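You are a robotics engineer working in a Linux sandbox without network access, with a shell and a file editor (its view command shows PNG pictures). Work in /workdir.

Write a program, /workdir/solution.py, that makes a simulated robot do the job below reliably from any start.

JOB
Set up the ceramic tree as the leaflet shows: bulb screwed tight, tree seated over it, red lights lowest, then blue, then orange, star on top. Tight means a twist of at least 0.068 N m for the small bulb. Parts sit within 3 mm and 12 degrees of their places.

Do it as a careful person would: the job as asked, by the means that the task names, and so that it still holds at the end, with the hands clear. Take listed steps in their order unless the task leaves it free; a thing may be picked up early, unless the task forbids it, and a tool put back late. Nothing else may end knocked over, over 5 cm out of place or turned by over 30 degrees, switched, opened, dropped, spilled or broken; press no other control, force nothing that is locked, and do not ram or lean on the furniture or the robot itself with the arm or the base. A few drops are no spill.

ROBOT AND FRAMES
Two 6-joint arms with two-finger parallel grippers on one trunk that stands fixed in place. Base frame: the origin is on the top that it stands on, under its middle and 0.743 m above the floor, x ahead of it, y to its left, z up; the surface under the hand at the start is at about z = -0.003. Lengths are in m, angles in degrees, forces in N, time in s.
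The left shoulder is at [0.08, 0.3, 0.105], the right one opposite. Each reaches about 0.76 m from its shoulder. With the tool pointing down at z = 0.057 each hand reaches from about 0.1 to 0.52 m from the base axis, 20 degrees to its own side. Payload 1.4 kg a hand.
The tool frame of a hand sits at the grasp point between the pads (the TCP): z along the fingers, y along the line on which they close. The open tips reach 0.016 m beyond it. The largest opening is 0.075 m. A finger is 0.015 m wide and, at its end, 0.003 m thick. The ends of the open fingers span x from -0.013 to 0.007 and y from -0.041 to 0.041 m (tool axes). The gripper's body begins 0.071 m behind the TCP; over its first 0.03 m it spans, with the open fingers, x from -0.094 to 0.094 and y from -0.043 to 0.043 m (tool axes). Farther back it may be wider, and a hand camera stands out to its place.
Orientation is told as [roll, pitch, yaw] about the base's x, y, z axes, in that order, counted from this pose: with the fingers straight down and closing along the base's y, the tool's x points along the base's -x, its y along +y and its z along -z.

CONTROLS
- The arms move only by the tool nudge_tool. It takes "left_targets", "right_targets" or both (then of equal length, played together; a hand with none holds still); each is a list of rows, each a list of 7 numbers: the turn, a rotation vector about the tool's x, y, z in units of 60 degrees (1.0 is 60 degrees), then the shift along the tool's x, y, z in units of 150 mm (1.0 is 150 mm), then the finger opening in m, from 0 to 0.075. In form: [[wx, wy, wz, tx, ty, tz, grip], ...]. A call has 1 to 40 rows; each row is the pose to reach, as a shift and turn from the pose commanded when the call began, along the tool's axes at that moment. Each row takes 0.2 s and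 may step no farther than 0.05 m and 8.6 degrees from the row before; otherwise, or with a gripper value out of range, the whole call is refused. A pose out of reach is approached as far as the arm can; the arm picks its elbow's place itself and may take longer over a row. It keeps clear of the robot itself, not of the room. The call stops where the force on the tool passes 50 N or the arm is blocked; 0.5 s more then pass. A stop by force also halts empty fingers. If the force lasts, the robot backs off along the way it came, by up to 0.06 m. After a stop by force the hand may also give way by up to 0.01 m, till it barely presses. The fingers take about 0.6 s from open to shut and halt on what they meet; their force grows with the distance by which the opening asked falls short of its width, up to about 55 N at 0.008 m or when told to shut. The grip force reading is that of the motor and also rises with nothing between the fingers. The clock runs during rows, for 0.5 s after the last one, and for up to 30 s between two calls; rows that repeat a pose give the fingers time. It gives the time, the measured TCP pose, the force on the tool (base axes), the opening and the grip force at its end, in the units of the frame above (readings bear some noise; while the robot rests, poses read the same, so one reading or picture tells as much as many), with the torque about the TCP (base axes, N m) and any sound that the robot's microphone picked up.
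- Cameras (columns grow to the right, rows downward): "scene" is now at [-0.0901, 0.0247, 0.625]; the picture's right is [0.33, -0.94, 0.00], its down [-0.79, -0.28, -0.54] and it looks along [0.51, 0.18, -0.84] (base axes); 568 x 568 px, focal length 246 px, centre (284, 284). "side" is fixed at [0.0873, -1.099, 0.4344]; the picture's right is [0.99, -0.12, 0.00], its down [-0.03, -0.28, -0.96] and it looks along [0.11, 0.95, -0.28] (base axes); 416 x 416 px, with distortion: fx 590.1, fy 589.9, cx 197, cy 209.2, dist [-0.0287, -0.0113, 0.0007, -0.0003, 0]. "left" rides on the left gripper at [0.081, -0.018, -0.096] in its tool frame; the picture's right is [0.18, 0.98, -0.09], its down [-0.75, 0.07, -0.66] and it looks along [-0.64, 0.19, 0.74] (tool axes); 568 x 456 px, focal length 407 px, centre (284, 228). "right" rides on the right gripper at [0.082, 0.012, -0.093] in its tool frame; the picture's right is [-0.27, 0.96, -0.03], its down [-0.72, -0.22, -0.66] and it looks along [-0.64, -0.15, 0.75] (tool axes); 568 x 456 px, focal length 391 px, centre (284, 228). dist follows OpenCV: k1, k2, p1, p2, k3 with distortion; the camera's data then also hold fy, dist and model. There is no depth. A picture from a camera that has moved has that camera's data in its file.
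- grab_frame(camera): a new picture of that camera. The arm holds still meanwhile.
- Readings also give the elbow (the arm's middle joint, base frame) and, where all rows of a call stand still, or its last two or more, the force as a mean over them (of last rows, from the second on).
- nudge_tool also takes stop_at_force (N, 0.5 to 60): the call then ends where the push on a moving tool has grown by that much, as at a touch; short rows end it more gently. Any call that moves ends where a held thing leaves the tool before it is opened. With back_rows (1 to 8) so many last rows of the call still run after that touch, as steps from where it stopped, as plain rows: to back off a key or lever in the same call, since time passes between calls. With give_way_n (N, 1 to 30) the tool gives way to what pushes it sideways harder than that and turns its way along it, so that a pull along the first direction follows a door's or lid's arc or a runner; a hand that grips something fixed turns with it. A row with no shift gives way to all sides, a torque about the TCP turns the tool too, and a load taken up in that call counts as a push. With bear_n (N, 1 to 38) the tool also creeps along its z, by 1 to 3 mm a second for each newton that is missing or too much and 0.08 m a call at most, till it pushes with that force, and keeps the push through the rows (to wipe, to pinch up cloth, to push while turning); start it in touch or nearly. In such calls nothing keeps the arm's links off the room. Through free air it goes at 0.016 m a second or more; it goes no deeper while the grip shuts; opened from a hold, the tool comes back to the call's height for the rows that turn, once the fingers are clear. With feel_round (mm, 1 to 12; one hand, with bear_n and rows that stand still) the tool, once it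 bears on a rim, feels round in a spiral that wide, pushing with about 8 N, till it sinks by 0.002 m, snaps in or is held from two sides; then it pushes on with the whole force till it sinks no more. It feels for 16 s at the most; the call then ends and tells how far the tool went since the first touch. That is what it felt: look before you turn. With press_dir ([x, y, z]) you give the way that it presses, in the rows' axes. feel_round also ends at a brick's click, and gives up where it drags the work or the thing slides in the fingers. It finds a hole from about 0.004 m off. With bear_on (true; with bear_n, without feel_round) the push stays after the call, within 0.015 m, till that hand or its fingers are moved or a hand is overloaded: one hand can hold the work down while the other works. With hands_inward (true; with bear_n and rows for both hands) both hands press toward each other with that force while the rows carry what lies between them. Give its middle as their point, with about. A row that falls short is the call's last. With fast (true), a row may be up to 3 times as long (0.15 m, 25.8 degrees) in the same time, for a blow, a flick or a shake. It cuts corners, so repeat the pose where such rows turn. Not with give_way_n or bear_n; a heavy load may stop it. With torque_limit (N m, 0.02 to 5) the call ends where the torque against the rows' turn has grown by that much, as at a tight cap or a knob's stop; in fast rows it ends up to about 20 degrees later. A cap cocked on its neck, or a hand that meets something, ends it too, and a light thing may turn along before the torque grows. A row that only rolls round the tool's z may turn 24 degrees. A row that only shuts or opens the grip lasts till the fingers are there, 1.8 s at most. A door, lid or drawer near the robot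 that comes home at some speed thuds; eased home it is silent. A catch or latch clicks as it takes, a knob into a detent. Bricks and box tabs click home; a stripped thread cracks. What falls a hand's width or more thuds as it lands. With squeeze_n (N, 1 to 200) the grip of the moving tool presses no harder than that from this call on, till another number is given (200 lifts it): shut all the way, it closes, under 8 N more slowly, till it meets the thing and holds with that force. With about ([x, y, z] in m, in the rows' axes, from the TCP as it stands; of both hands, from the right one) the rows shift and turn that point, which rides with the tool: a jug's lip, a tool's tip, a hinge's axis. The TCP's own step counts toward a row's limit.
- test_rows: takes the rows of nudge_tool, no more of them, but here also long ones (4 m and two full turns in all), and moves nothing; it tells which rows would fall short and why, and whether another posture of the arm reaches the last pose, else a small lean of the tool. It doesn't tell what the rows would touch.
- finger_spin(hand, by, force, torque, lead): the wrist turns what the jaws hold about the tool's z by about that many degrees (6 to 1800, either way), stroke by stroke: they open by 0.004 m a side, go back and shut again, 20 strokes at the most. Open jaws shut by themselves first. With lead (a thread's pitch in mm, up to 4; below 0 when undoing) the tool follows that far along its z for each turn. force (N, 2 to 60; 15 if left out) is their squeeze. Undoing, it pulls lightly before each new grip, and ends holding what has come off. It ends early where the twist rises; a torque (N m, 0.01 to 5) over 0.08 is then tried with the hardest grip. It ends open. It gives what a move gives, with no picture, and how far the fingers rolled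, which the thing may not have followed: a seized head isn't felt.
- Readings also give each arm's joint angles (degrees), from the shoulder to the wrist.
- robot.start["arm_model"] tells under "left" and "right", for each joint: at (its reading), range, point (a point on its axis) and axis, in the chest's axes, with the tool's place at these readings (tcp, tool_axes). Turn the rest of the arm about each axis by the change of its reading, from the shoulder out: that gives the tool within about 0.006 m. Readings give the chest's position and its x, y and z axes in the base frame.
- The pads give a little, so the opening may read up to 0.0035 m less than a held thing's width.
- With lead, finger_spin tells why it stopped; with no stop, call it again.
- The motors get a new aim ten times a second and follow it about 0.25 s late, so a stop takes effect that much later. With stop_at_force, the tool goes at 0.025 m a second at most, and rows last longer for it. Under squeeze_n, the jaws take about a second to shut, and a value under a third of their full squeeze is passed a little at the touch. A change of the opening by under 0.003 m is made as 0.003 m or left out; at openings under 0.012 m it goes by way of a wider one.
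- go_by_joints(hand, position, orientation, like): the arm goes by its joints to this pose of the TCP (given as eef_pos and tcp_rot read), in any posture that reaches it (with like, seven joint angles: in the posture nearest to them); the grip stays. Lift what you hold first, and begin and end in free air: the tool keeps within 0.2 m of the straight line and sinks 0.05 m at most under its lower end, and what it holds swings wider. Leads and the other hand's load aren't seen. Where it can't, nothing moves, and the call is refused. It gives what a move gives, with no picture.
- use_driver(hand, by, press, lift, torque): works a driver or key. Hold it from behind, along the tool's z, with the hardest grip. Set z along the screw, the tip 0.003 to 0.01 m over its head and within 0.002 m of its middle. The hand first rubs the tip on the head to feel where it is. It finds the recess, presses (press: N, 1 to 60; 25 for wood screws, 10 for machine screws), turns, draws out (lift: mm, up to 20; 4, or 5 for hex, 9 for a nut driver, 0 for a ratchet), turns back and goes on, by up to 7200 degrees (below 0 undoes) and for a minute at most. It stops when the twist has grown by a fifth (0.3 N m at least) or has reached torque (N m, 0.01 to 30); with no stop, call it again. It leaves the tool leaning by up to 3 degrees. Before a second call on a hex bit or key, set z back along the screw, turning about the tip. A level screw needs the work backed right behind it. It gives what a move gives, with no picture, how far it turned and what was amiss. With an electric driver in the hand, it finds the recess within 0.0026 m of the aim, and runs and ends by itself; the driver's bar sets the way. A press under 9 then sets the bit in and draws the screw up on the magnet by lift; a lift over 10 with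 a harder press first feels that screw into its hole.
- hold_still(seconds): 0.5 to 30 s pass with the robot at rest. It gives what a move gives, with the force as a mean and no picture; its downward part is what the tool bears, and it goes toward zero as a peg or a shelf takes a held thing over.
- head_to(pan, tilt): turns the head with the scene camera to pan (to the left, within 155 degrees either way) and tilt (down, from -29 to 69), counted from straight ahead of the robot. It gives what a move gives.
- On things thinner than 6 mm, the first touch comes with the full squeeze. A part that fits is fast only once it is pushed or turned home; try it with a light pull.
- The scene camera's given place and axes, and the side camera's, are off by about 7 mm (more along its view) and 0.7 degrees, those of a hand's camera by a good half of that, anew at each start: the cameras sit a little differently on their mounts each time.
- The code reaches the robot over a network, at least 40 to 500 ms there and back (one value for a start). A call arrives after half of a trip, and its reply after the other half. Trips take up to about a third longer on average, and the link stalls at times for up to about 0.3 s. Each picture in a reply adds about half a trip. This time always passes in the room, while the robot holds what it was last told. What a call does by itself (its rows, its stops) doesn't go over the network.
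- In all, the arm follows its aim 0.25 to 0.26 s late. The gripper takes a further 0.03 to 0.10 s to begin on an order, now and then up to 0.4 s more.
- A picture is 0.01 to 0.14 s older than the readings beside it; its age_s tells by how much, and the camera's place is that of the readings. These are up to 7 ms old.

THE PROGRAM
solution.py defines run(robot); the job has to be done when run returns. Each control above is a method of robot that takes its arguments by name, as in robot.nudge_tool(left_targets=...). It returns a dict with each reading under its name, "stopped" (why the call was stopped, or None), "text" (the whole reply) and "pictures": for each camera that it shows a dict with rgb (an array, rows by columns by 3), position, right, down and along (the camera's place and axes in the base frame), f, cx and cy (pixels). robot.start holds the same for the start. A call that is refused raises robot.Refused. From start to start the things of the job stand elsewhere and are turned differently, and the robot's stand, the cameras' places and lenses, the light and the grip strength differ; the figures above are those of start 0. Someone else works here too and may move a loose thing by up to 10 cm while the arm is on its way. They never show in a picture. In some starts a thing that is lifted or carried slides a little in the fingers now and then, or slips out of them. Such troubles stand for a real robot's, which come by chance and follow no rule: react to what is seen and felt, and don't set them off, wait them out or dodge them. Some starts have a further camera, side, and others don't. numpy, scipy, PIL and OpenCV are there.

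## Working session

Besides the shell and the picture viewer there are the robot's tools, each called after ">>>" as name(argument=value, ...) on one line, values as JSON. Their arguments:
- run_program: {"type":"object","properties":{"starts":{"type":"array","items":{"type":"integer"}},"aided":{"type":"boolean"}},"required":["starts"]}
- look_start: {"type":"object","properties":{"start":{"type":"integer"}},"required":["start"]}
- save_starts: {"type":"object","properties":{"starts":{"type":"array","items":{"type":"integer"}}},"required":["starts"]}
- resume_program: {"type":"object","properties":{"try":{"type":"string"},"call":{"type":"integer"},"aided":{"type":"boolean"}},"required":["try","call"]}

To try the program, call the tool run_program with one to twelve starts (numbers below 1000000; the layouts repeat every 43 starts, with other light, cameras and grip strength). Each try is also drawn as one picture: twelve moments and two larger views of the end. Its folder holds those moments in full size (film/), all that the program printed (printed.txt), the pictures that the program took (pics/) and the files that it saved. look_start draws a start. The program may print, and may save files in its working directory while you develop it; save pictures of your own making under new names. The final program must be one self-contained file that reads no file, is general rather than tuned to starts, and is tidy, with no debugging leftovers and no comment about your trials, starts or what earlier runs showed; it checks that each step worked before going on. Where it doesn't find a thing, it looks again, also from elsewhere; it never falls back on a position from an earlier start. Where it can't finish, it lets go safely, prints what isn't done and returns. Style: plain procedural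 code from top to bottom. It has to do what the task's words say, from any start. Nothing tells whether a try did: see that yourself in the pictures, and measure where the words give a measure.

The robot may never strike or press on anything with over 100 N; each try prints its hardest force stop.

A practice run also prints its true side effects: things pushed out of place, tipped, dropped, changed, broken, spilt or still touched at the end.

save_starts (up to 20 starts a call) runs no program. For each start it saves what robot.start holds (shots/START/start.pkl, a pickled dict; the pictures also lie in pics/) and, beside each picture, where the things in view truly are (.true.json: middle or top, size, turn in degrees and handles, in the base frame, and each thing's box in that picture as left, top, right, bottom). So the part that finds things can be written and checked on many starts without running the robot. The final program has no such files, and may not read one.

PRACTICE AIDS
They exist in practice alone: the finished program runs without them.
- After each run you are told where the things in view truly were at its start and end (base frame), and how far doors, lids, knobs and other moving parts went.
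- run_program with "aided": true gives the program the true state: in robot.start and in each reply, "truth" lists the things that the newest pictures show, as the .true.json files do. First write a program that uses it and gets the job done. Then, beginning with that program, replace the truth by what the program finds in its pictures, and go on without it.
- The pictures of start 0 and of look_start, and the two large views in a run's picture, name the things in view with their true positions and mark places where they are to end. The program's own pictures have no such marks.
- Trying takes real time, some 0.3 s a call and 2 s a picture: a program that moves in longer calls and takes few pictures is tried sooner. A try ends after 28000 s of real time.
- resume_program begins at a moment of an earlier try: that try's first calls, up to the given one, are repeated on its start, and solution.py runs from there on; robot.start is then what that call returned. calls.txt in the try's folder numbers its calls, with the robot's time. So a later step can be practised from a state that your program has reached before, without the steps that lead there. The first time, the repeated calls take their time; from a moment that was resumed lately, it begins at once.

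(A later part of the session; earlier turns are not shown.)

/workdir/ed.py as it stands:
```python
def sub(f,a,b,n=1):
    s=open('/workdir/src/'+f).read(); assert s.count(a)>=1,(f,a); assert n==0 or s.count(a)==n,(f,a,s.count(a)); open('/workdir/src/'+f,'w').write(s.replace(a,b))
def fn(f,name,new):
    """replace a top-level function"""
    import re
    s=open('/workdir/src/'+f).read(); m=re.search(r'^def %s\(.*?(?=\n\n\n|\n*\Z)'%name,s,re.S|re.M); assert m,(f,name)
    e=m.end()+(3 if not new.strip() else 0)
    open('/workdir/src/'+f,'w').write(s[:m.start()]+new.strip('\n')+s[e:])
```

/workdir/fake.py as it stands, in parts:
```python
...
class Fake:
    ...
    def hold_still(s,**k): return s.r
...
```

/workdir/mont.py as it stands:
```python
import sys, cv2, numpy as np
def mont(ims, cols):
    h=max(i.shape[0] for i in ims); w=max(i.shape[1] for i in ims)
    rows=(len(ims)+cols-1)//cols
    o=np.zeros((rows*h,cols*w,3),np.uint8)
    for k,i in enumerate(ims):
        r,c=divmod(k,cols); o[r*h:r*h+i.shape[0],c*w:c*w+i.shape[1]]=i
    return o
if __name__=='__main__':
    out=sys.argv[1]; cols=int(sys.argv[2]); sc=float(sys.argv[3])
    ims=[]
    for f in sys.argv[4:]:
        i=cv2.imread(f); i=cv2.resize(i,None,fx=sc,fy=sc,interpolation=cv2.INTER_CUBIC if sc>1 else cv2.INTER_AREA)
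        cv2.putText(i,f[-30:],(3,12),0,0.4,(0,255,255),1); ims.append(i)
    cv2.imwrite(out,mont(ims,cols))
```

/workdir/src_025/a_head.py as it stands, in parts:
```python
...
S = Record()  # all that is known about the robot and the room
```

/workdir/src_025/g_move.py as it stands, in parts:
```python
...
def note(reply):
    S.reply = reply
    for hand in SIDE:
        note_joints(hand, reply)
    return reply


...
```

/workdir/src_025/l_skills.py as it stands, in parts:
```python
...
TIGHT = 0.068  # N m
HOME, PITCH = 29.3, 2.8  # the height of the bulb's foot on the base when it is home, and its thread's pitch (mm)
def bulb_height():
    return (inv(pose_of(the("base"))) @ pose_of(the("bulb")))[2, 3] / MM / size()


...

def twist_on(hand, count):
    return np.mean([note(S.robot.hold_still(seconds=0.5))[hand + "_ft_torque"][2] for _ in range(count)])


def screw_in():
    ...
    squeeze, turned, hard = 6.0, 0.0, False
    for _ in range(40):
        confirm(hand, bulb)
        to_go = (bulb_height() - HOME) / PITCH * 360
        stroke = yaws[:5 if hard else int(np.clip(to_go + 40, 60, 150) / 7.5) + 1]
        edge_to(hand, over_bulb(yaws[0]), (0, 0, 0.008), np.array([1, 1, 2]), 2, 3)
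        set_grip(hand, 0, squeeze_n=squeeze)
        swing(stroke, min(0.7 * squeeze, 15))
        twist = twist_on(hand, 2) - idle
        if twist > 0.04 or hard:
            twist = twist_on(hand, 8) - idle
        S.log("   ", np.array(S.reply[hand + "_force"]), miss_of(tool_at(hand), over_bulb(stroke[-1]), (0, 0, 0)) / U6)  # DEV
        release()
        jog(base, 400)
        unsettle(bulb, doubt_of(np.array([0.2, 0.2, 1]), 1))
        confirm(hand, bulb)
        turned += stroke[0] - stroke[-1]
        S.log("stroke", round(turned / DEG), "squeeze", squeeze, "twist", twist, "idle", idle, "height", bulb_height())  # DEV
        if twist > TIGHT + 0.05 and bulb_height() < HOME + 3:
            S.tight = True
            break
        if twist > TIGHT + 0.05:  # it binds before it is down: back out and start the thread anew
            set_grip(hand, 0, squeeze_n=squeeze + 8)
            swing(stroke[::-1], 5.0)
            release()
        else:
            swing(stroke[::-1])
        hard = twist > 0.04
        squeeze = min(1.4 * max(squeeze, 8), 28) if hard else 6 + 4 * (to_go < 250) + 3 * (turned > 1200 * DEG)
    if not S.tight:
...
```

```bash
cd /workdir && python - <<'E'
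from ed import *
fn('l_skills.py','twist_on','''def twist_on(hand, count):
    """The mean twist of the last reading and of some new ones."""
    replies = [S.reply] + [note(S.robot.hold_still(seconds=0.5)) for _ in range(count)]
    return np.mean([reply[hand + "_ft_torque"][2] for reply in replies])''')
sub('l_skills.py','''        twist = twist_on(hand, 2) - idle
        if twist > 0.04 or hard:
            twist = twist_on(hand, 8) - idle
''','''        twist = twist_on(hand, 2) - idle  # read at once, as it fades when the pads creep
        enough = twist > TIGHT + (0.045 if hard else 0.1)  # with a margin for the readings' noise
''')
sub('l_skills.py','if twist > TIGHT + 0.05 and bulb_height() < HOME + 3:','if enough and bulb_height() < HOME + 2:')
sub('l_skills.py','if twist > TIGHT + 0.05:  # it binds','if enough:  # it binds')
E
cat tr.sh; ./tr.sh 025 4 | cut -c1-170 | grep -v "stroke\|     \[" | head -90
```

```text
#!/bin/bash
# tr.sh RUN [context] : troubles of a run
for d in /workdir/runs/$1*; do echo "== $(basename $d) $(tail -n1 $d/log.txt)"; grep -v SNAP $d/log.txt | grep -B${2:-0} -E 'TROUBLE|!!|Error|lost|no watch|File' | grep -v '^--' | cut -c1-200; done
== 025_start10 913 1494s p329 size 1.033 table -3.7 real 1912 cpu 225
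== 025_start11 961 1609s p315 size 0.963 table -5.1 real 1946 cpu 226
328 547s p85   width 11.3 12 force 19.6
337 561s p89   bring red 15 [-0.0,0.1,-1.2] slip [1.1,-0.9,0.4,-1.7,-2.0,0.9] [-0.6,0.2,1.3] 
341 566s p90   bring red 8 [3.0,1.0,-2.1] slip [1.1,-0.9,0.5,-1.8,-2.1,1.0] [-0.7,0.1,3.7] 
345 570s p91   bring red 1.5 [1.8,1.8,-4.2] slip [1.0,-0.9,0.5,-1.8,-2.0,0.9] [1.7,0.0,5.7] 
349 574s p92 TROUBLE the tree is not seen where it was
351 580s p92 put aside red [170.0,398.0,27.4] 3.84
366 613s p96 check_on red 28 1 4
366 613s p96 lost red 28
484 801s p144 put red [-0.2,0.2,0.2,0.4,1.4,0.1]
484 801s p144 move red 57 left ('red', 1) cost 3.05 lean -60
499 822s p148 take red 57 miss [0.8,-0.0,-3.1,-0.6,-0.9,0.2]
500 825s p148   width 11.3 12 force 17.9
503 829s p149 TROUBLE the red is not seen where it was
505 833s p149 move red 57 left ('red', 1) cost 1.3 lean -59
511 846s p152 TROUBLE the red is not seen where it was
513 851s p152 move red 57 left ('red', 1) cost 1.37 lean -59
524 872s p157 TROUBLE the red is not seen where it was
526 877s p157 put aside red [152.0,434.0,20.4] 0.0723
540 910s p160 check_on red 57 0 3
540 910s p160 lost red 57
713 1218s p221 put blue [0.2,-0.1,0.2,0.4,-0.0,-0.1]
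713 1218s p221 move blue 34 right ('blue', 3) cost 2.29 lean -40
728 1245s p225 take blue 34 miss [-1.2,-0.4,-0.7,0.3,-0.3,0.3]
729 1246s p225   width 11.3 11.9 force 21
733 1257s p226 no watch no place to look from
854 1440s p277 move orange 48 right ('orange', 2) cost 1.87 lean -40
856 1446s p277 pull [1.3,0.0,0.4,-0.8,1.5,1.1]
866 1459s p281 take orange 48 miss [0.0,0.1,-0.1,-0.8,0.2,0.4]
867 1463s p281   width 11.3 11.9 force 19.9
871 1472s p282 no watch no place to look from
== 025_start14 998 1542s p346 size 1.042 table -1.2 real 1898 cpu 259
348 585s p108   width 12.5 13 force 20.2
360 601s p112   bring red 15 [-0.3,-0.0,1.2] slip [2.5,0.9,-4.7,-1.3,-0.6,0.4] [-0.9,0.4,0.8] 
362 603s p113   bring red 8 [0.6,-0.4,0.7] slip [2.7,1.0,-4.9,-1.4,-0.8,0.6] [-0.2,-1.0,2.5] 
366 607s p114   bring red 1.5 [0.5,-0.4,-4.0] slip [2.8,1.0,-5.1,-1.4,-0.9,0.8] [0.2,-2.3,5.4] 
370 611s p115 TROUBLE the tree is not seen where it was
372 616s p115 put aside red [152.0,74.0,38.7] 2.29
386 647s p118 check_on red 51 0 3
386 647s p118 lost red 51
582 934s p191 put blue [-2.2,-0.3,1.9,-0.5,4.5,2.7]
582 934s p191 move blue 25 right ('blue', 2) cost 2.57 lean -70
597 958s p195 take blue 25 miss [0.3,0.0,-1.7,-0.5,-1.3,-0.8]
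598 961s p195   width 12.5 12.9 force 17.8
603 972s p196 no watch no place to look from
== 025_start16 789 1490s p282 size 1.014 table -7.4 real 1808 cpu 203
546 1039s p182 put blue [-0.2,0.2,-0.0,-0.3,0.7,-0.1]
546 1039s p182 move blue 78 right ('blue', 2) cost 1.87 lean -40
558 1065s p186 take blue 78 miss [-1.1,-0.6,0.3,0.0,0.5,0.4]
559 1068s p186   width 12.2 12.6 force 16.3
563 1079s p187 no watch no place to look from
617 1175s p208 put orange [0.0,-0.0,-0.2,-0.3,-0.3,0.1]
617 1175s p208 move orange 74 right ('orange', 2) cost 1.03 lean -40
627 1199s p212 take orange 74 miss [0.4,-0.3,-0.5,-0.5,0.2,0.0]
628 1202s p212   width 12.2 12.6 force 16.1
632 1212s p213 no watch no place to look from
== 025_start17 1955 3070s p460 size 1.008 table -3.7 real 3572 cpu 239
764 1202s p117 TROUBLE the bulb does not get tight
1445 2219s p262   bring red 8 [0.3,-0.3,0.7] slip [-4.4,-3.0,-7.4,-3.2,4.2,0.4] [0.1,0.0,0.7] 
1449 2224s p263   bring red 1.5 [-1.8,-0.8,-2.3] slip [-4.4,-3.0,-7.7,-3.1,4.0,0.6] [-0.5,1.5,2.1] 
1453 2229s p264   bring red 1.5 [-3.6,-1.7,-2.2] slip [-4.3,-3.0,-7.9,-3.1,3.9,0.8] [-0.3,-0.2,3.9] 
1457 2234s p265   bring red 1.5 [-3.7,-1.8,-2.1] slip [-4.3,-3.0,-8.1,-3.0,3.7,1.0] [-0.6,-0.3,3.2] 
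1462 2241s p267 TROUBLE the red is not seen where it was
1465 2249s p267 pull [-1.3,-0.3,0.8,-0.9,-0.7,-1.8]
1473 2267s p270 check_on red 50 0 3
1473 2267s p270 lost red 50
== 025_start2 827 1441s p314 size 0.995 table -5.4 real 1777 cpu 207
== 025_start23 1010 1561s p353 size 0.962 table -4.0 real 1989 cpu 216
89 169s p34 put bulb [4.2,-3.0,-0.9,-2.9,-8.0,-1.2]
89 169s p34 move bulb 54 right ('bulb', 0) cost 3.01 lean -60
103 188s p38 take bulb 54 miss [1.6,-0.3,-0.7,0.2,0.9,0.2]
104 190s p38   width 19.8 21.4 force 16.6
109 202s p39 no watch no place to look from
909 1400s p305 check_on orange 44 2 2
909 1400s p305 move star 37 right ('star', 0) cost 0.2 lean -50
920 1416s p309 take star 37 miss [-0.0,-0.2,0.6,0.8,-1.1,-0.1]
921 1419s p309   width 11.4 11.2 force 15.7
929 1433s p313 TROUBLE the right hand can't reach
== 025_start4 995 1616s p316 size 0.960 table -4.8 real 2012 cpu 209
== 025_start6 858 1256s p291 size 0.980 table -1.3 real 1652 cpu 185
720 1042s p242 put orange [0.3,-0.0,-0.0,0.9,-0.4,-0.2]
720 1042s p242 move orange 42 right ('orange', 2) cost 1.31 lean -30
731 1062s p246 take orange 42 miss [-0.5,-0.4,-0.8,-0.5,0.6,0.4]
732 1064s p246   width 11.6 12.2 force 18.4
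736 1073s p247 no watch no place to look from
811 1175s p276 move star 30 right ('star', 0) cost 0.2 lean -50
814 1183s p276 pull [1.8,0.1,-0.6,-1.0,0.8,0.0]
826 1199s p280 take star 30 miss [0.2,-0.6,0.2,0.5,-1.8,-0.9]
827 1202s p280   width 11.4 11.4 force 23.3
```

```bash
cd /workdir && python mont.py view/a.png 4 0.45 runs/025_start11/v0{89,90,91,92}.jpg runs/025_start14/v1{12,13,14,15}.jpg runs/025_start17/v2{61,63,65,67}.jpg; awk '$1>=310 && $1<=420' runs/025_start11/log.txt | cut -c1-150; awk '$1>=330 && $1<=440' runs/025_start14/log.txt | cut -c1-150;  awk '$1>=1415 && $1<=1560' runs/025_start17/log.txt | cut -c1-150
```

```text
316 521s p81 put tree [-0.4,-0.2,-0.6,0.1,0.1,0.0]
316 521s p81 SNAP next
316 521s p81 move red 28 left ('red', 0) cost 0.92 lean 10
327 544s p85 take red 28 miss [0.3,-0.1,-0.3,0.3,0.1,-0.2]
328 547s p85   width 11.3 12 force 19.6
337 561s p89   bring red 15 [-0.0,0.1,-1.2] slip [1.1,-0.9,0.4,-1.7,-2.0,0.9] [-0.6,0.2,1.3] 
341 566s p90   bring red 8 [3.0,1.0,-2.1] slip [1.1,-0.9,0.5,-1.8,-2.1,1.0] [-0.7,0.1,3.7] 
345 570s p91   bring red 1.5 [1.8,1.8,-4.2] slip [1.0,-0.9,0.5,-1.8,-2.0,0.9] [1.7,0.0,5.7] 
349 574s p92 TROUBLE the tree is not seen where it was
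349 574s p92 SNAP next
351 580s p92 put aside red [170.0,398.0,27.4] 3.84
357 594s p92 SNAP next
366 613s p96 check_on red 28 1 4
366 613s p96 lost red 28
371 624s p98 found red 57 5.92 [True, True] [146.0,441.1,0.5] tilt 90
371 624s p98 move red 45 right ('red', 3) cost 0.966 lean -40
381 648s p102 take red 45 miss [0.3,-0.1,-0.9,-0.4,0.6,0.1]
382 652s p102   width 11.5 12 force 23.1
398 675s p110   bring red 15 [0.8,-0.8,0.5] slip [0.4,0.4,0.2,0.9,-0.5,-0.2] [0.8,0.3,0.6] 
401 677s p112   bring red 15 [-0.2,-0.3,0.8] slip [0.4,0.4,0.2,0.9,-0.4,-0.2] [-1.4,-1.5,0.1] 
404 680s p114   bring red 8 [0.1,0.9,1.3] slip [0.3,0.4,0.2,0.9,-0.4,-0.2] [0.4,2.7,1.6] 
408 684s p116   bring red 1.5 [0.2,-0.1,0.6] slip [0.4,0.4,0.2,0.9,-0.5,-0.2] [0.5,1.0,0.0] 
415 692s p120 put red [-0.4,0.1,-0.3,-1.1,0.1,-0.3]
415 692s p120 SNAP next
415 692s p120 move red 55 left ('red', 2) cost 0.95 lean 10
331 559s p102   bring red 1.5 [-0.3,-0.1,-1.0] slip [1.5,-0.8,-0.4,-0.6,-1.2,0.0] [0.8,-1.0,1.1] 
336 565s p104 put red [-0.1,0.0,0.5,0.7,-1.0,0.4]
336 565s p104 SNAP next
336 565s p104 move red 51 left ('red', 2) cost 0.682 lean 10
347 582s p108 take red 51 miss [0.3,0.0,-0.9,0.2,-0.2,-0.1]
348 585s p108   width 12.5 13 force 20.2
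360 601s p112   bring red 15 [-0.3,-0.0,1.2] slip [2.5,0.9,-4.7,-1.3,-0.6,0.4] [-0.9,0.4,0.8] 
362 603s p113   bring red 8 [0.6,-0.4,0.7] slip [2.7,1.0,-4.9,-1.4,-0.8,0.6] [-0.2,-1.0,2.5] 
366 607s p114   bring red 1.5 [0.5,-0.4,-4.0] slip [2.8,1.0,-5.1,-1.4,-0.9,0.8] [0.2,-2.3,5.4] 
370 611s p115 TROUBLE the tree is not seen where it was
370 611s p115 SNAP next
372 616s p115 put aside red [152.0,74.0,38.7] 2.29
377 626s p115 SNAP next
386 647s p118 check_on red 51 0 3
386 647s p118 lost red 51
390 654s p120 found red 76 5.31 [True, True] [146.1,68.0,4.9] tilt 90
390 654s p120 move red 52 left ('red', 2) cost 0.669 lean 10
393 666s p120 pull [1.1,0.1,1.2,-1.7,0.5,0.0]
403 677s p124 take red 52 miss [-0.2,0.2,-0.1,0.0,0.9,-0.3]
404 679s p124   width 12.5 12.9 force 20.1
414 694s p128   bring red 15 [-0.5,0.1,0.1] slip [-0.4,0.1,0.1,-0.2,1.1,-0.2] [1.5,-1.9,0.8] 
416 696s p129   bring red 8 [-0.4,-0.0,-1.0] slip [-0.4,0.1,0.2,-0.3,1.1,-0.3] [1.1,-1.5,0.3] 
418 698s p130   bring red 1.5 [-0.1,0.1,-0.7] slip [-0.3,0.1,0.1,-0.3,1.1,-0.4] [-0.2,-0.7,1.4] 
423 704s p132 put red [-0.1,0.3,0.7,0.3,0.1,-0.1]
423 704s p132 SNAP next
423 704s p132 move red 76 left ('red', 1) cost 2.8 lean 60
432 714s p136 take red 76 miss [-0.3,-0.4,-0.6,-1.0,-0.7,0.1]
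433 717s p136   width 12.5 12.9 force 18.1
1416 2173s p252 pull [-1.1,-0.0,0.6,1.0,-0.5,0.3]
1427 2189s p256 take red 50 miss [0.1,0.3,-0.8,0.2,0.5,-0.1]
1428 2192s p256   width 12.2 12.5 force 21
1440 2214s p260   bring red 15 [-0.4,0.8,-0.8] slip [-0.7,0.2,-0.1,0.4,0.8,0.2] [0.1,-0.3,1.0] 
1442 2216s p261   bring red 8 [4.3,1.6,6.6] slip [-4.6,-3.0,-7.0,-3.4,4.6,0.4] [-0.3,0.5,1.1] 
1445 2219s p262   bring red 8 [0.3,-0.3,0.7] slip [-4.4,-3.0,-7.4,-3.2,4.2,0.4] [0.1,0.0,0.7] 
1449 2224s p263   bring red 1.5 [-1.8,-0.8,-2.3] slip [-4.4,-3.0,-7.7,-3.1,4.0,0.6] [-0.5,1.5,2.1] 
1453 2229s p264   bring red 1.5 [-3.6,-1.7,-2.2] slip [-4.3,-3.0,-7.9,-3.1,3.9,0.8] [-0.3,-0.2,3.9] 
1457 2234s p265   bring red 1.5 [-3.7,-1.8,-2.1] slip [-4.3,-3.0,-8.1,-3.0,3.7,1.0] [-0.6,-0.3,3.2] 
1462 2241s p267 TROUBLE the red is not seen where it was
1462 2241s p267 SNAP next
1465 2249s p267 pull [-1.3,-0.3,0.8,-0.9,-0.7,-1.8]
1473 2267s p270 check_on red 50 0 3
1473 2267s p270 lost red 50
1479 2284s p272 found red 62 -0.632 [True, True] [202.8,294.6,2.8] tilt 91
1479 2284s p272 move red 62 left None cost 6.53 lean -110
1492 2311s p276 take red 62 miss [-0.7,-0.7,-0.4,-0.7,0.8,-0.1]
1493 2313s p276   width 12 12.5 force 18.8
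1503 2332s p280   bring red 8 [1.3,0.1,-0.6] slip [0.4,0.1,-0.4,1.0,0.2,-0.3] [1.5,1.2,0.4] 
1505 2334s p281   bring red 1.5 [0.1,-0.7,-0.4] slip [0.4,0.2,-0.5,1.0,0.2,-0.3] [-0.1,0.1,0.9] 
1510 2340s p283 put red [-3.2,1.2,0.5,1.2,2.6,-0.5]
1510 2340s p283 SNAP next
1510 2340s p283 move red 62 left ('red', 2) cost 4.05 lean -60
1523 2356s p287 take red 62 miss [1.2,1.9,-2.1,0.2,-0.0,0.1]
1524 2359s p287   width 12 12.5 force 19.5
1541 2386s p295   bring red 15 [0.3,-0.2,0.3] slip [0.7,-0.5,0.1,-0.3,0.6,0.8] [0.1,0.8,0.8] 
1544 2389s p297   bring red 8 [-0.8,0.0,-0.0] slip [0.7,-0.5,0.1,-0.3,0.7,0.8] [-0.8,0.8,2.2] 
1547 2392s p299   bring red 1.5 [-0.6,0.2,0.7] slip [0.7,-0.5,0.1,-0.4,0.6,0.7] [0.1,0.8,0.8] 
1554 2401s p303 put red [0.6,-0.2,-0.1,1.0,-0.5,0.0]
1554 2401s p303 SNAP next
1554 2401s p303 move blue 52 left ('blue', 3) cost 0.514 lean 0
```

View /workdir/view/a.png

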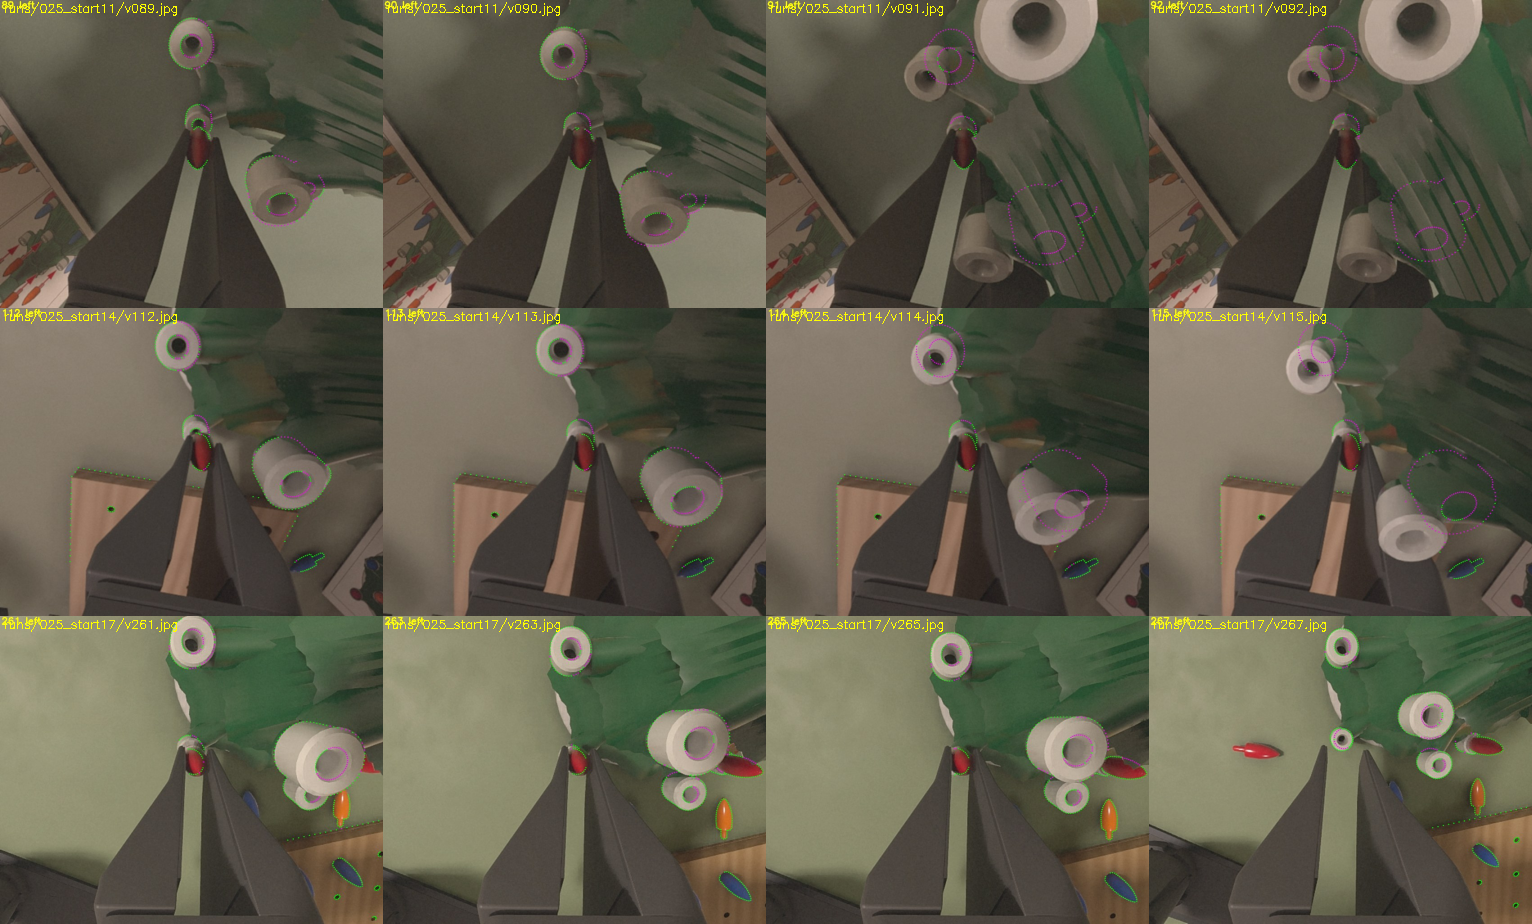

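```bash
cd /workdir && wc -l src/*.py && cat src/l_skills.py
```

```text
    33 src/a_head.py
   136 src/b_kin.py
    92 src/c_shapes.py
   187 src/d_plan.py
   193 src/e_edges.py
   373 src/f_world.py
   129 src/g_move.py
   167 src/h_room.py
   209 src/i_look.py
   256 src/j_find.py
   238 src/k_grasp.py
   392 src/l_skills.py
   222 src/z_run.py
  2627 total

# ---------------------------------------------------------------- taking and putting

def glide(hand, goal, free=True, pace=0.2):
    """Takes the tool slowly along a straight line."""
    now = tool_at(hand)
    move = move_size(inv(now) @ goal)
    shares = np.linspace(0, 1, int(length(move[:3]) / 0.012) + 2)[1:, None]
    way = joints_for(hand, now @ small_move(shares * move))
    if (joint_room(hand, way) < -1.5 * DEG).any():
        raise Trouble("the %s hand can't reach" % hand)
    if not follow(hand, list(way), free=free, pace=pace):
        raise Trouble("the %s hand was stopped" % hand)


def standoff(hand, T):
    """A roomy pose near T, with a free straight line between the two."""
    arm = S.arm[hand]
    ways = unit(np.r_[[UP, UP / 2 - T[:3, 2]], lathe([(0.7, 1), (1, 0.3)], count=8)])
    poses = shift(*(ways[:, None] * np.array([0, 0.008, 0.016, 0.027, 0.04])[:, None]).T) @ T
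    q = joints_for(hand, poses)
    gap = clearance(hand, np.nan_to_num(q).reshape(-1, 6), all_solids(hand), max(arm.opening, arm.grip), load_of(hand))
    gap = np.where(joint_room(hand, q) > 2 * DEG, gap.reshape(q.shape[:2]), -1)
    worth = np.minimum(gap, 0.022) - 0.03 * length((poses - T)[..., :3, 3]) - 0.03 * length((poses - T)[..., :2, 3])
    worth[1:][np.minimum.accumulate(gap[1:]) < min(gap[0, 0] - 0.0005, 0.006)] = -2
    return poses[np.unravel_index(worth.argmax(), worth.shape)]


def views_of(hand, thing):
    """Looks with a hand, and with the other one if that is watching; tells what each made of the thing."""
    return [look(eye, thing).shown[thing] for eye in (OTHER[hand], hand) if eye == hand or S.arm[eye].busy]


def confirm(hand, thing):
    """Looks, and makes sure that the pictures don't speak against the thing being where it should be."""
    if thing.on == hand and not is_holding(hand, thing):
        raise Trouble("the %s has left the fingers" % thing.kind)
    verdicts = views_of(hand, thing)
    if False in verdicts and True not in verdicts:
        raise Trouble("the %s is not seen where it was" % thing.kind)


def is_holding(hand, thing):
    return S.arm[hand].width > width_of(thing.kind, hold_on(thing)) - 0.0065


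def roomy(hand, thing, T, least):
    """The widest opening that leaves the fingers as much room outside as inside, at and above the pose T."""
    spare, gaps = np.arange(least, 0.024, 0.003), []
    openings = np.minimum(width_of(thing.kind, inv(pose_of(thing)) @ T) + spare, 0.075)
    solids = things_solids([thing]) + room_solids(hand) + [box(shift(0, 0, table_height() - 1), (2, 2, 1))]
    for opening in openings:
        balls = hand_balls(hand, opening)
        at = carry(shift(0, 0, np.array([0, 0.011, 0.022])) @ T, balls[:, :3]).reshape(-1, 3)
        gaps.append([(distance_to(solid, at) - np.tile(balls[:, 3], 3)).min() for solid in solids])
    return openings[(gaps >= np.minimum(np.array(gaps[0]) - 0.0007, spare[:, None] / 2)).all(1).cumprod().sum() - 1]


SQUEEZE = {"tree": 45, "bulb": 14}


def take(hand, thing, hold):
    """Goes down round a thing, with its eye on it, and grips it."""
    kind, width = thing.kind, width_of(thing.kind, hold)
    planned, pads = pose_of(thing) @ hold, (0, 0, 0.011)

    def goal(lift):
        off = miss_of(planned, pose_of(thing) @ hold, pads)
        if length(off[:3]) > 0.012 or angle_between(pose_of(thing)[:3, 2], (planned @ inv(hold))[:3, 2]) > 12 * DEG:
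            raise Trouble("the %s has moved" % kind)
        return shift(*off[:3] + UP * lift) @ planned

    thing.taken_from = pose_of(thing)
    set_grip(hand, roomy(hand, thing, planned, TO_TAKE))
    travel(hand, joints_for(hand, standoff(hand, goal(0.022))))
    confirm(hand, thing)
    glide(hand, goal(0.022))
    confirm(hand, thing)
    for lift, within in [(0.008, (1.5, 1.5, 2.5)), (0, (1.3, 1.3, 1))]:
        edge_to(hand, goal(lift), pads, np.array(within), 2.5, 3)
        confirm(hand, thing)
    edge_to(hand, goal(0), pads, np.array([1.6, 1.6, 1.2]), 3, 2)
    S.log("take", kind, thing.number, "miss", miss_of(tool_at(hand), goal(0), pads) / U6)  # DEV
    if length(miss_of(tool_at(hand), goal(0), pads)[:3]) > 0.0045:
        raise Trouble("the fingers don't get round the %s" % kind)
    set_grip(hand, 0, squeeze_n=SQUEEZE.get(kind, 20))
    S.log("  width", S.arm[hand].width / MM, width / MM, "force", S.reply[hand + "_gripper_force"])  # DEV
    if not -0.0065 < S.arm[hand].width - width < 0.003:
        set_grip(hand, width + TO_TAKE)
        raise Trouble("the fingers did not get hold of the %s" % kind)
    pinch(hand, thing)
    if kind == "tree":
        S.arm[hand].weight, start = 5.0, tool_at(hand)
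        for lift in (0.018, 0.03):
            glide(hand, shift(0, 0, lift) @ start)
    lift_off(hand, LIFT[kind] - 0.03 * (kind == "tree"))
    confirm(hand, thing)


def pinch(hand, thing):
    """Notes that a thing now rides on a hand, squarely between the pads."""
    jog(thing.on)
    ride_on(thing, hand)
    pads = inv(thing.anchor) @ shift(0, 0, 0.011)
    unsettle(thing, doubt_of(np.array([0.5, 2, 0.5]), np.array([3, 2, 3]), scaled(pads, 1 / size())))
    x = with_changes()
    T = inv(tool_at(hand, x=x)) @ pose_of(thing, x)
    if abs(pads[2, 1]) < 0.7:
        assume_zero(np.c_[point_of(T, (0, 0, pads[2, 3]))[:, 1], T[:, 1, 2]], [0.25 * MM, 1.2 * DEG])
    S.arm[hand].opening = width_of(thing.kind, pads)


def jog(thing, amount=40):
    """Notes that a big thing, and what it stands on, may have been pushed a little."""
    if thing in S.things:
        unsettle(thing, amount * wobble(thing))
        jog(thing.on, amount)


def lift_off(hand, height):
    """Straight up, then away to where there is room."""
    for share in (1, 0.6, 0.3):
        if joint_room(hand, joints_for(hand, shift(0, 0, share * height) @ tool_at(hand))) > -DEG:
            glide(hand, shift(0, 0, share * height) @ tool_at(hand), False, 0.12)
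            break
    glide(hand, standoff(hand, tool_at(hand)))


def unload(hand):
    """Stops bearing a weight, or pressing down."""
    arm = S.arm[hand]
    if arm.weight:
        arm.weight = 0.0
        send(hand, [arm.joints], pace=0.15)


def let_go(hand, thing, carrier):
    unload(hand)
    ride_on(thing, carrier)
    set_grip(hand, roomy(hand, thing, tool_at(hand), TO_LET_GO))


def post_watch(hand, goals, points, target):
    """Brings the other hand's camera to where it sees some points while this hand works at the goals."""
    arm, other, big = S.arm[hand], OTHER[hand], target.kind == "tree"
    arm.busy = [arm.joints] + list(joints_for(hand, np.array(goals)))
    own_view = ((goals[-1] @ mount_of(hand))[:3, 3], np.full(len(points), not big))
    try:
        go_and_look(points, (0.16, 0.38), [own_view], target, steep=(10, 50), gap=0.018)
        S.arm[other].busy = [S.arm[other].joints]
    except Trouble as e:
        S.log("no watch", e)  # DEV
        park(other)
    finally:
        arm.busy = []


SIDESTEPS = [(0, 0), (0, 0), (2.5, 0), (-2.5, 0), (5, 0), (-5, 0), (0, 2.5), (0, -2.5)]  # mm toward the camera, and across


def bring(hand, thing, place, steps):
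    """Brings a held thing over its place and down by steps (height, allowed miss sideways), looking at each.

    Where it lands on the rim, it tries again a little to the side."""
    kind = thing.kind
    costs = cost_table(kind, seat_pose(place), hold_on(thing)[None], [thing], True)[list(SIDE).index(hand), 0]
    if not np.isfinite(costs.min()):
        raise Trouble("the %s can't be put there as it is held" % kind)
    spin = spins_for(kind, seat_pose(place), True)[costs.argmin()]
    lead = (0, 0, 0) if seat_pose(place)[2, 2] > 0.5 else (0, 0, MIDDLE[kind] * MM * size())

    def goal(lift, aside=0):
        return shift(*UP * lift + aside) @ seat_pose(place) @ spin @ hold_on(thing)

    def check():
        confirm(hand, thing)
        if place.on and place.on.misses > 1:
            raise Trouble("the %s is not seen where it was" % place.on.kind)

    def goes_in(aside):
        for k, (lift, within) in enumerate(steps):
            allowed = np.array([within, within, max(1.5, lift / 15)])
            for attempt in range(3):
                edge_to(hand, goal(lift * MM, aside), point_of(inv(hold_on(thing)), lead), allowed, 2.5, 3, free=k == 0)
                check()
                miss = miss_of(tool_at(hand), goal(lift * MM, aside), point_of(inv(hold_on(thing)), lead))[:3] / MM
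                S.log("  bring", kind, lift, miss, "slip", move_size(inv(thing.anchor) @ inv(hold_on(thing))) / U6, np.array(S.reply[hand + "_force"]), S.arm[hand].weight or "")  # DEV
                guided = k >= len(steps) - 2 and length(miss) < 6  # by now the place itself holds it sideways
                if length((miss / allowed)[2 * guided:]) < 1.4:
                    break
                if attempt and miss[2] < -1.5 * allowed[2] or attempt == 2 and length(miss / allowed) > 2.2:
                    return guided and kind not in STEPS and lift - miss[2] < 5.5  # a stem that is half in slides home
        return True

    travel(hand, joints_for(hand, standoff(hand, goal(LIFT[kind]))))
    to_camera = (goal(0) @ mount_of(hand) - seat_pose(place))[:3, 3]
    unsure = kind == "tree" or angle_between(to_camera, UP) > 48 * DEG or thing.tries
    for tried, (x, y) in enumerate(SIDESTEPS if place.on and kind != "tree" else SIDESTEPS[:2]):
        if place.on and tried == (not unsure):
            points = lathe([(61, -20), (70, 25)], count=8) if kind == "tree" else lathe([(4, 13), (4, 23)], count=4)
            post_watch(hand, [goal(LIFT[kind]), goal(0), goal(0.015)], carry(seat_pose(place), points * MM * size()), thing)
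        check()
        glide(hand, goal(LIFT[kind]))
        check()
        if goes_in(point_of(turn(2, heading(to_camera)), (x * MM, y * MM, 0))):
            return spin
        S.log("RIM", tried)  # DEV
        glide(hand, shift(0, 0, (goal(LIFT[kind]) - tool_at(hand))[2, 3]) @ tool_at(hand), False, 0.12)
    thing.missed += [(hand, hold_on(thing))] * (kind != "tree")
    raise Trouble("the %s does not go into its place" % kind)


STEPS = {"tree": [(60, 3), (35, 3), (13, 1.2), (5, 1.5), (0, 2)], "bulb": [(10, 1), (4, 1.5), (0, 2)]}


def put(hand, thing, place):
    """Puts a held thing in its place, and checks that it stays there."""
    kind = thing.kind
    steps = STEPS.get(kind, [(15, 0.8), (8, 1.3), (1.5, 1.6)]) if place.on else [(8, 3), (1.5 * (kind != "tree"), 4)]
    spin = bring(hand, thing, place, steps)
    if kind in STEPS and place.on:
        glide(hand, shift(0, 0, -0.003) @ tool_at(hand), False)
    let_go(hand, thing, place.on)
    jog(place.on)
    if kind == "tree":
        doubt = doubt_of(1.5, np.array([0.7, 0.7, 3]))
    else:
        doubt = doubt_of(np.array([0.5, 0.5, 1.5]), 4) if place.on else doubt_of(2, 5, middle_of(thing))
    set_pose(thing, place.on, place.anchor @ spin, doubt)
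    thing.checked = not place.name
    views_of(hand, thing)
    lift_off(hand, 0.022)
    confirm(hand, thing)
    S.arm[OTHER[hand]].busy = []
    S.log("put", kind, move_size(inv(seat_pose(place) @ spin) @ pose_of(thing)) / U6)  # DEV


def put_aside(hand, thing):
    """Sets a held thing down on the table, without relying on how exactly it sits in the fingers."""
    spots, load, S.at_work = free_spots(thing), load_of(hand), (hand, thing)
    if not len(spots):
        raise Trouble("there is no room for the %s on the table" % thing.kind)
    if thing.kind == "tree":
        low = hold_on(thing)
    else:
        low = shift(0, 0, max((load[:, 2] + load[:, 3]).max(), 0.024)) @ turn(1, np.pi)
    tools = shift(*(spots + UP * table_height()).T)[:, None] @ turn(2, np.arange(0, 360, 20) * DEG) @ low
    cost = work_cost(hand, tools, S.arm[hand].opening + TO_TAKE, 0.03, [thing], spots[:1])
    cost += 8 * length(spots - thing.taken_from[:3, 3])[:, None]
    cost += 40 * np.maximum(0.18 - length(spots - pose_of(the("base"))[:3, 3]), 0)[:, None]
    T = tools[np.unravel_index(cost.argmin(), cost.shape)]
    S.log("put aside", thing.kind, T[:3, 3] / MM, cost.min())  # DEV
    travel(hand, joints_for(hand, shift(0, 0, 0.03) @ T))
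    glide(hand, T, False, 0.12)
    let_go(hand, thing, None)
    lift_off(hand, 0.04)
    S.at_work = None


def push(thing, hand, T, way):
    """Pushes a thing with the shut fingers to where it is easier to take."""
    S.at_work, planned = (hand, thing), spot_on(thing, (0, 0, MIDDLE[thing.kind]))
    S.log("push", thing.kind, thing.number, hand, way / MM)  # DEV

    def goal(lift):
        return shift(*np.clip(spot_on(thing, (0, 0, MIDDLE[thing.kind])) - planned, -0.008, 0.008) + UP * lift) @ T

    set_grip(hand, 0.003)
    travel(hand, joints_for(hand, standoff(hand, goal(0.022))))
    confirm(hand, thing)
    glide(hand, goal(0.022))
    for lift in (0.008, 0):
        confirm(hand, thing)
        edge_to(hand, goal(lift), FINGERTIP, np.array([1.5, 1.5, 1]), 2.5, 3)
    start = goal(0)
    thing.misses = MISSES
    for end in (way, way - 0.005 * unit(way)):
        glide(hand, shift(*end) @ start, False, 0.06)
    lift_off(hand, 0.03)
    S.at_work = None
    lose(thing)


def carry_out(move):
    hand, thing, S.inspected = move.hand, move.thing, False
    S.log("move", thing.kind, thing.number, hand, move.to.name, "cost", move.cost, "lean", round(wrap(np.arctan2(-move.hold[2, 0], move.hold[2, 2]) - np.pi) / DEG))  # DEV
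    S.at_work = hand, thing
    if thing.on != hand:
        thing.failed.append((hand, pose_of(thing) @ move.hold))  # until it is done
        take(hand, thing, move.hold)
    put(hand, thing, move.to)
    S.at_work, thing.failed = None, thing.failed[:-1]


# ---------------------------------------------------------------- screwing the bulb in

TIGHT = 0.068  # N m
HOME, PITCH = 29.3, 2.8  # the height of the bulb's foot on the base when it is home, and its thread's pitch (mm)


def bulb_height():
    return (inv(pose_of(the("base"))) @ pose_of(the("bulb")))[2, 3] / MM / size()


def over_bulb(yaw, lift=0.0):
    """Tool poses that grip the bulb from above, on the socket's axis."""
    x, y, z = spot_on(the("base"), (0, 0, np.clip(bulb_height(), HOME, 37) + MIDDLE["bulb"]))
    return shift(x, y, z + 0.008 + lift) @ turn(2, yaw) @ turn(1, np.pi)


def best_swing():
    """The hand, and the falling yaws of its tool, for the longest free stroke round the bulb."""
    yaws, best = np.arange(360, -150, -7.5) * DEG, (0, None, None)
    for hand in SIDE:
        cost = work_cost(hand, over_bulb(yaws), 0.038, 0.025, [the("bulb")], marks_of(the("base")))
        cost += S.random.uniform(0, the("bulb").tries)
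        for first, count in itertools.product(range(48), range(5, 22)):
            worth = count / (2 + cost[first:first + count].max())
            if worth > best[0]:
                best = worth, hand, yaws[first:first + count]
    if not best[0]:
        raise Trouble("no hand has room to turn the bulb")
    return best[1:]


def twist_on(hand, count):
    """The mean twist of the last reading and of some new ones."""
    replies = [S.reply] + [note(S.robot.hold_still(seconds=0.5)) for _ in range(count)]
    return np.mean([reply[hand + "_ft_torque"][2] for reply in replies])


def screw_in():
    """Turns the bulb stroke by stroke with a light grip that slips on it, then harder, till the twist is enough.

    The hand presses down meanwhile, so that the base stays where it is."""
    bulb, base = the("bulb"), the("base")
    hand, yaws = best_swing()
    S.at_work = hand, bulb
    opening = 2 * GIRTH["bulb"] * MM * size() + 0.013

    def swing(angles, press=0.0):
        S.arm[hand].weight = -press
        if not follow(hand, list(joints_for(hand, over_bulb(angles, -0.002 * bool(press)))), free=not press, still=2):
            raise Trouble("the hand was stopped while it turned")

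    def release():
        unload(hand)
        set_grip(hand, opening)

    set_grip(hand, opening)
    travel(hand, joints_for(hand, standoff(hand, over_bulb(yaws[0], 0.025))))
    confirm(hand, bulb)
    glide(hand, over_bulb(yaws[0], 0.025))
    confirm(hand, bulb)
    glide(hand, over_bulb(yaws[0]))
    swing(yaws[:4])
    idle = twist_on(hand, 8)  # what the wrist's own friction shows as
    swing(yaws[3::-1])
    squeeze, turned, hard = 6.0, 0.0, False
    for _ in range(40):
        confirm(hand, bulb)
        to_go = (bulb_height() - HOME) / PITCH * 360
        stroke = yaws[:5 if hard else int(np.clip(to_go + 40, 60, 150) / 7.5) + 1]
        edge_to(hand, over_bulb(yaws[0]), (0, 0, 0.008), np.array([1, 1, 2]), 2, 3)
        set_grip(hand, 0, squeeze_n=squeeze)
        swing(stroke, min(0.7 * squeeze, 15))
        twist = twist_on(hand, 2) - idle  # read at once, as it fades when the pads creep
        enough = twist > TIGHT + (0.045 if hard else 0.1)  # with a margin for the readings' noise
        S.log("   ", np.array(S.reply[hand + "_force"]), miss_of(tool_at(hand), over_bulb(stroke[-1]), (0, 0, 0)) / U6)  # DEV
        release()
        jog(base, 400)
        unsettle(bulb, doubt_of(np.array([0.2, 0.2, 1]), 1))
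        confirm(hand, bulb)
        turned += stroke[0] - stroke[-1]
        S.log("stroke", round(turned / DEG), "squeeze", squeeze, "twist", twist, "idle", idle, "height", bulb_height())  # DEV
        if enough and bulb_height() < HOME + 2:
            S.tight = True
            break
        if enough:  # it binds before it is down: back out and start the thread anew
            set_grip(hand, 0, squeeze_n=squeeze + 8)
            swing(stroke[::-1], 5.0)
            release()
        else:
            swing(stroke[::-1])
        hard = twist > 0.04
        squeeze = min(1.4 * max(squeeze, 8), 28) if hard else 6 + 4 * (to_go < 250) + 3 * (turned > 1200 * DEG)
    if not S.tight:
        raise Trouble("the bulb does not get tight")
    base.sure = False  # it may have turned with the bulb
    lift_off(hand, 0.03)
    S.at_work = None
```

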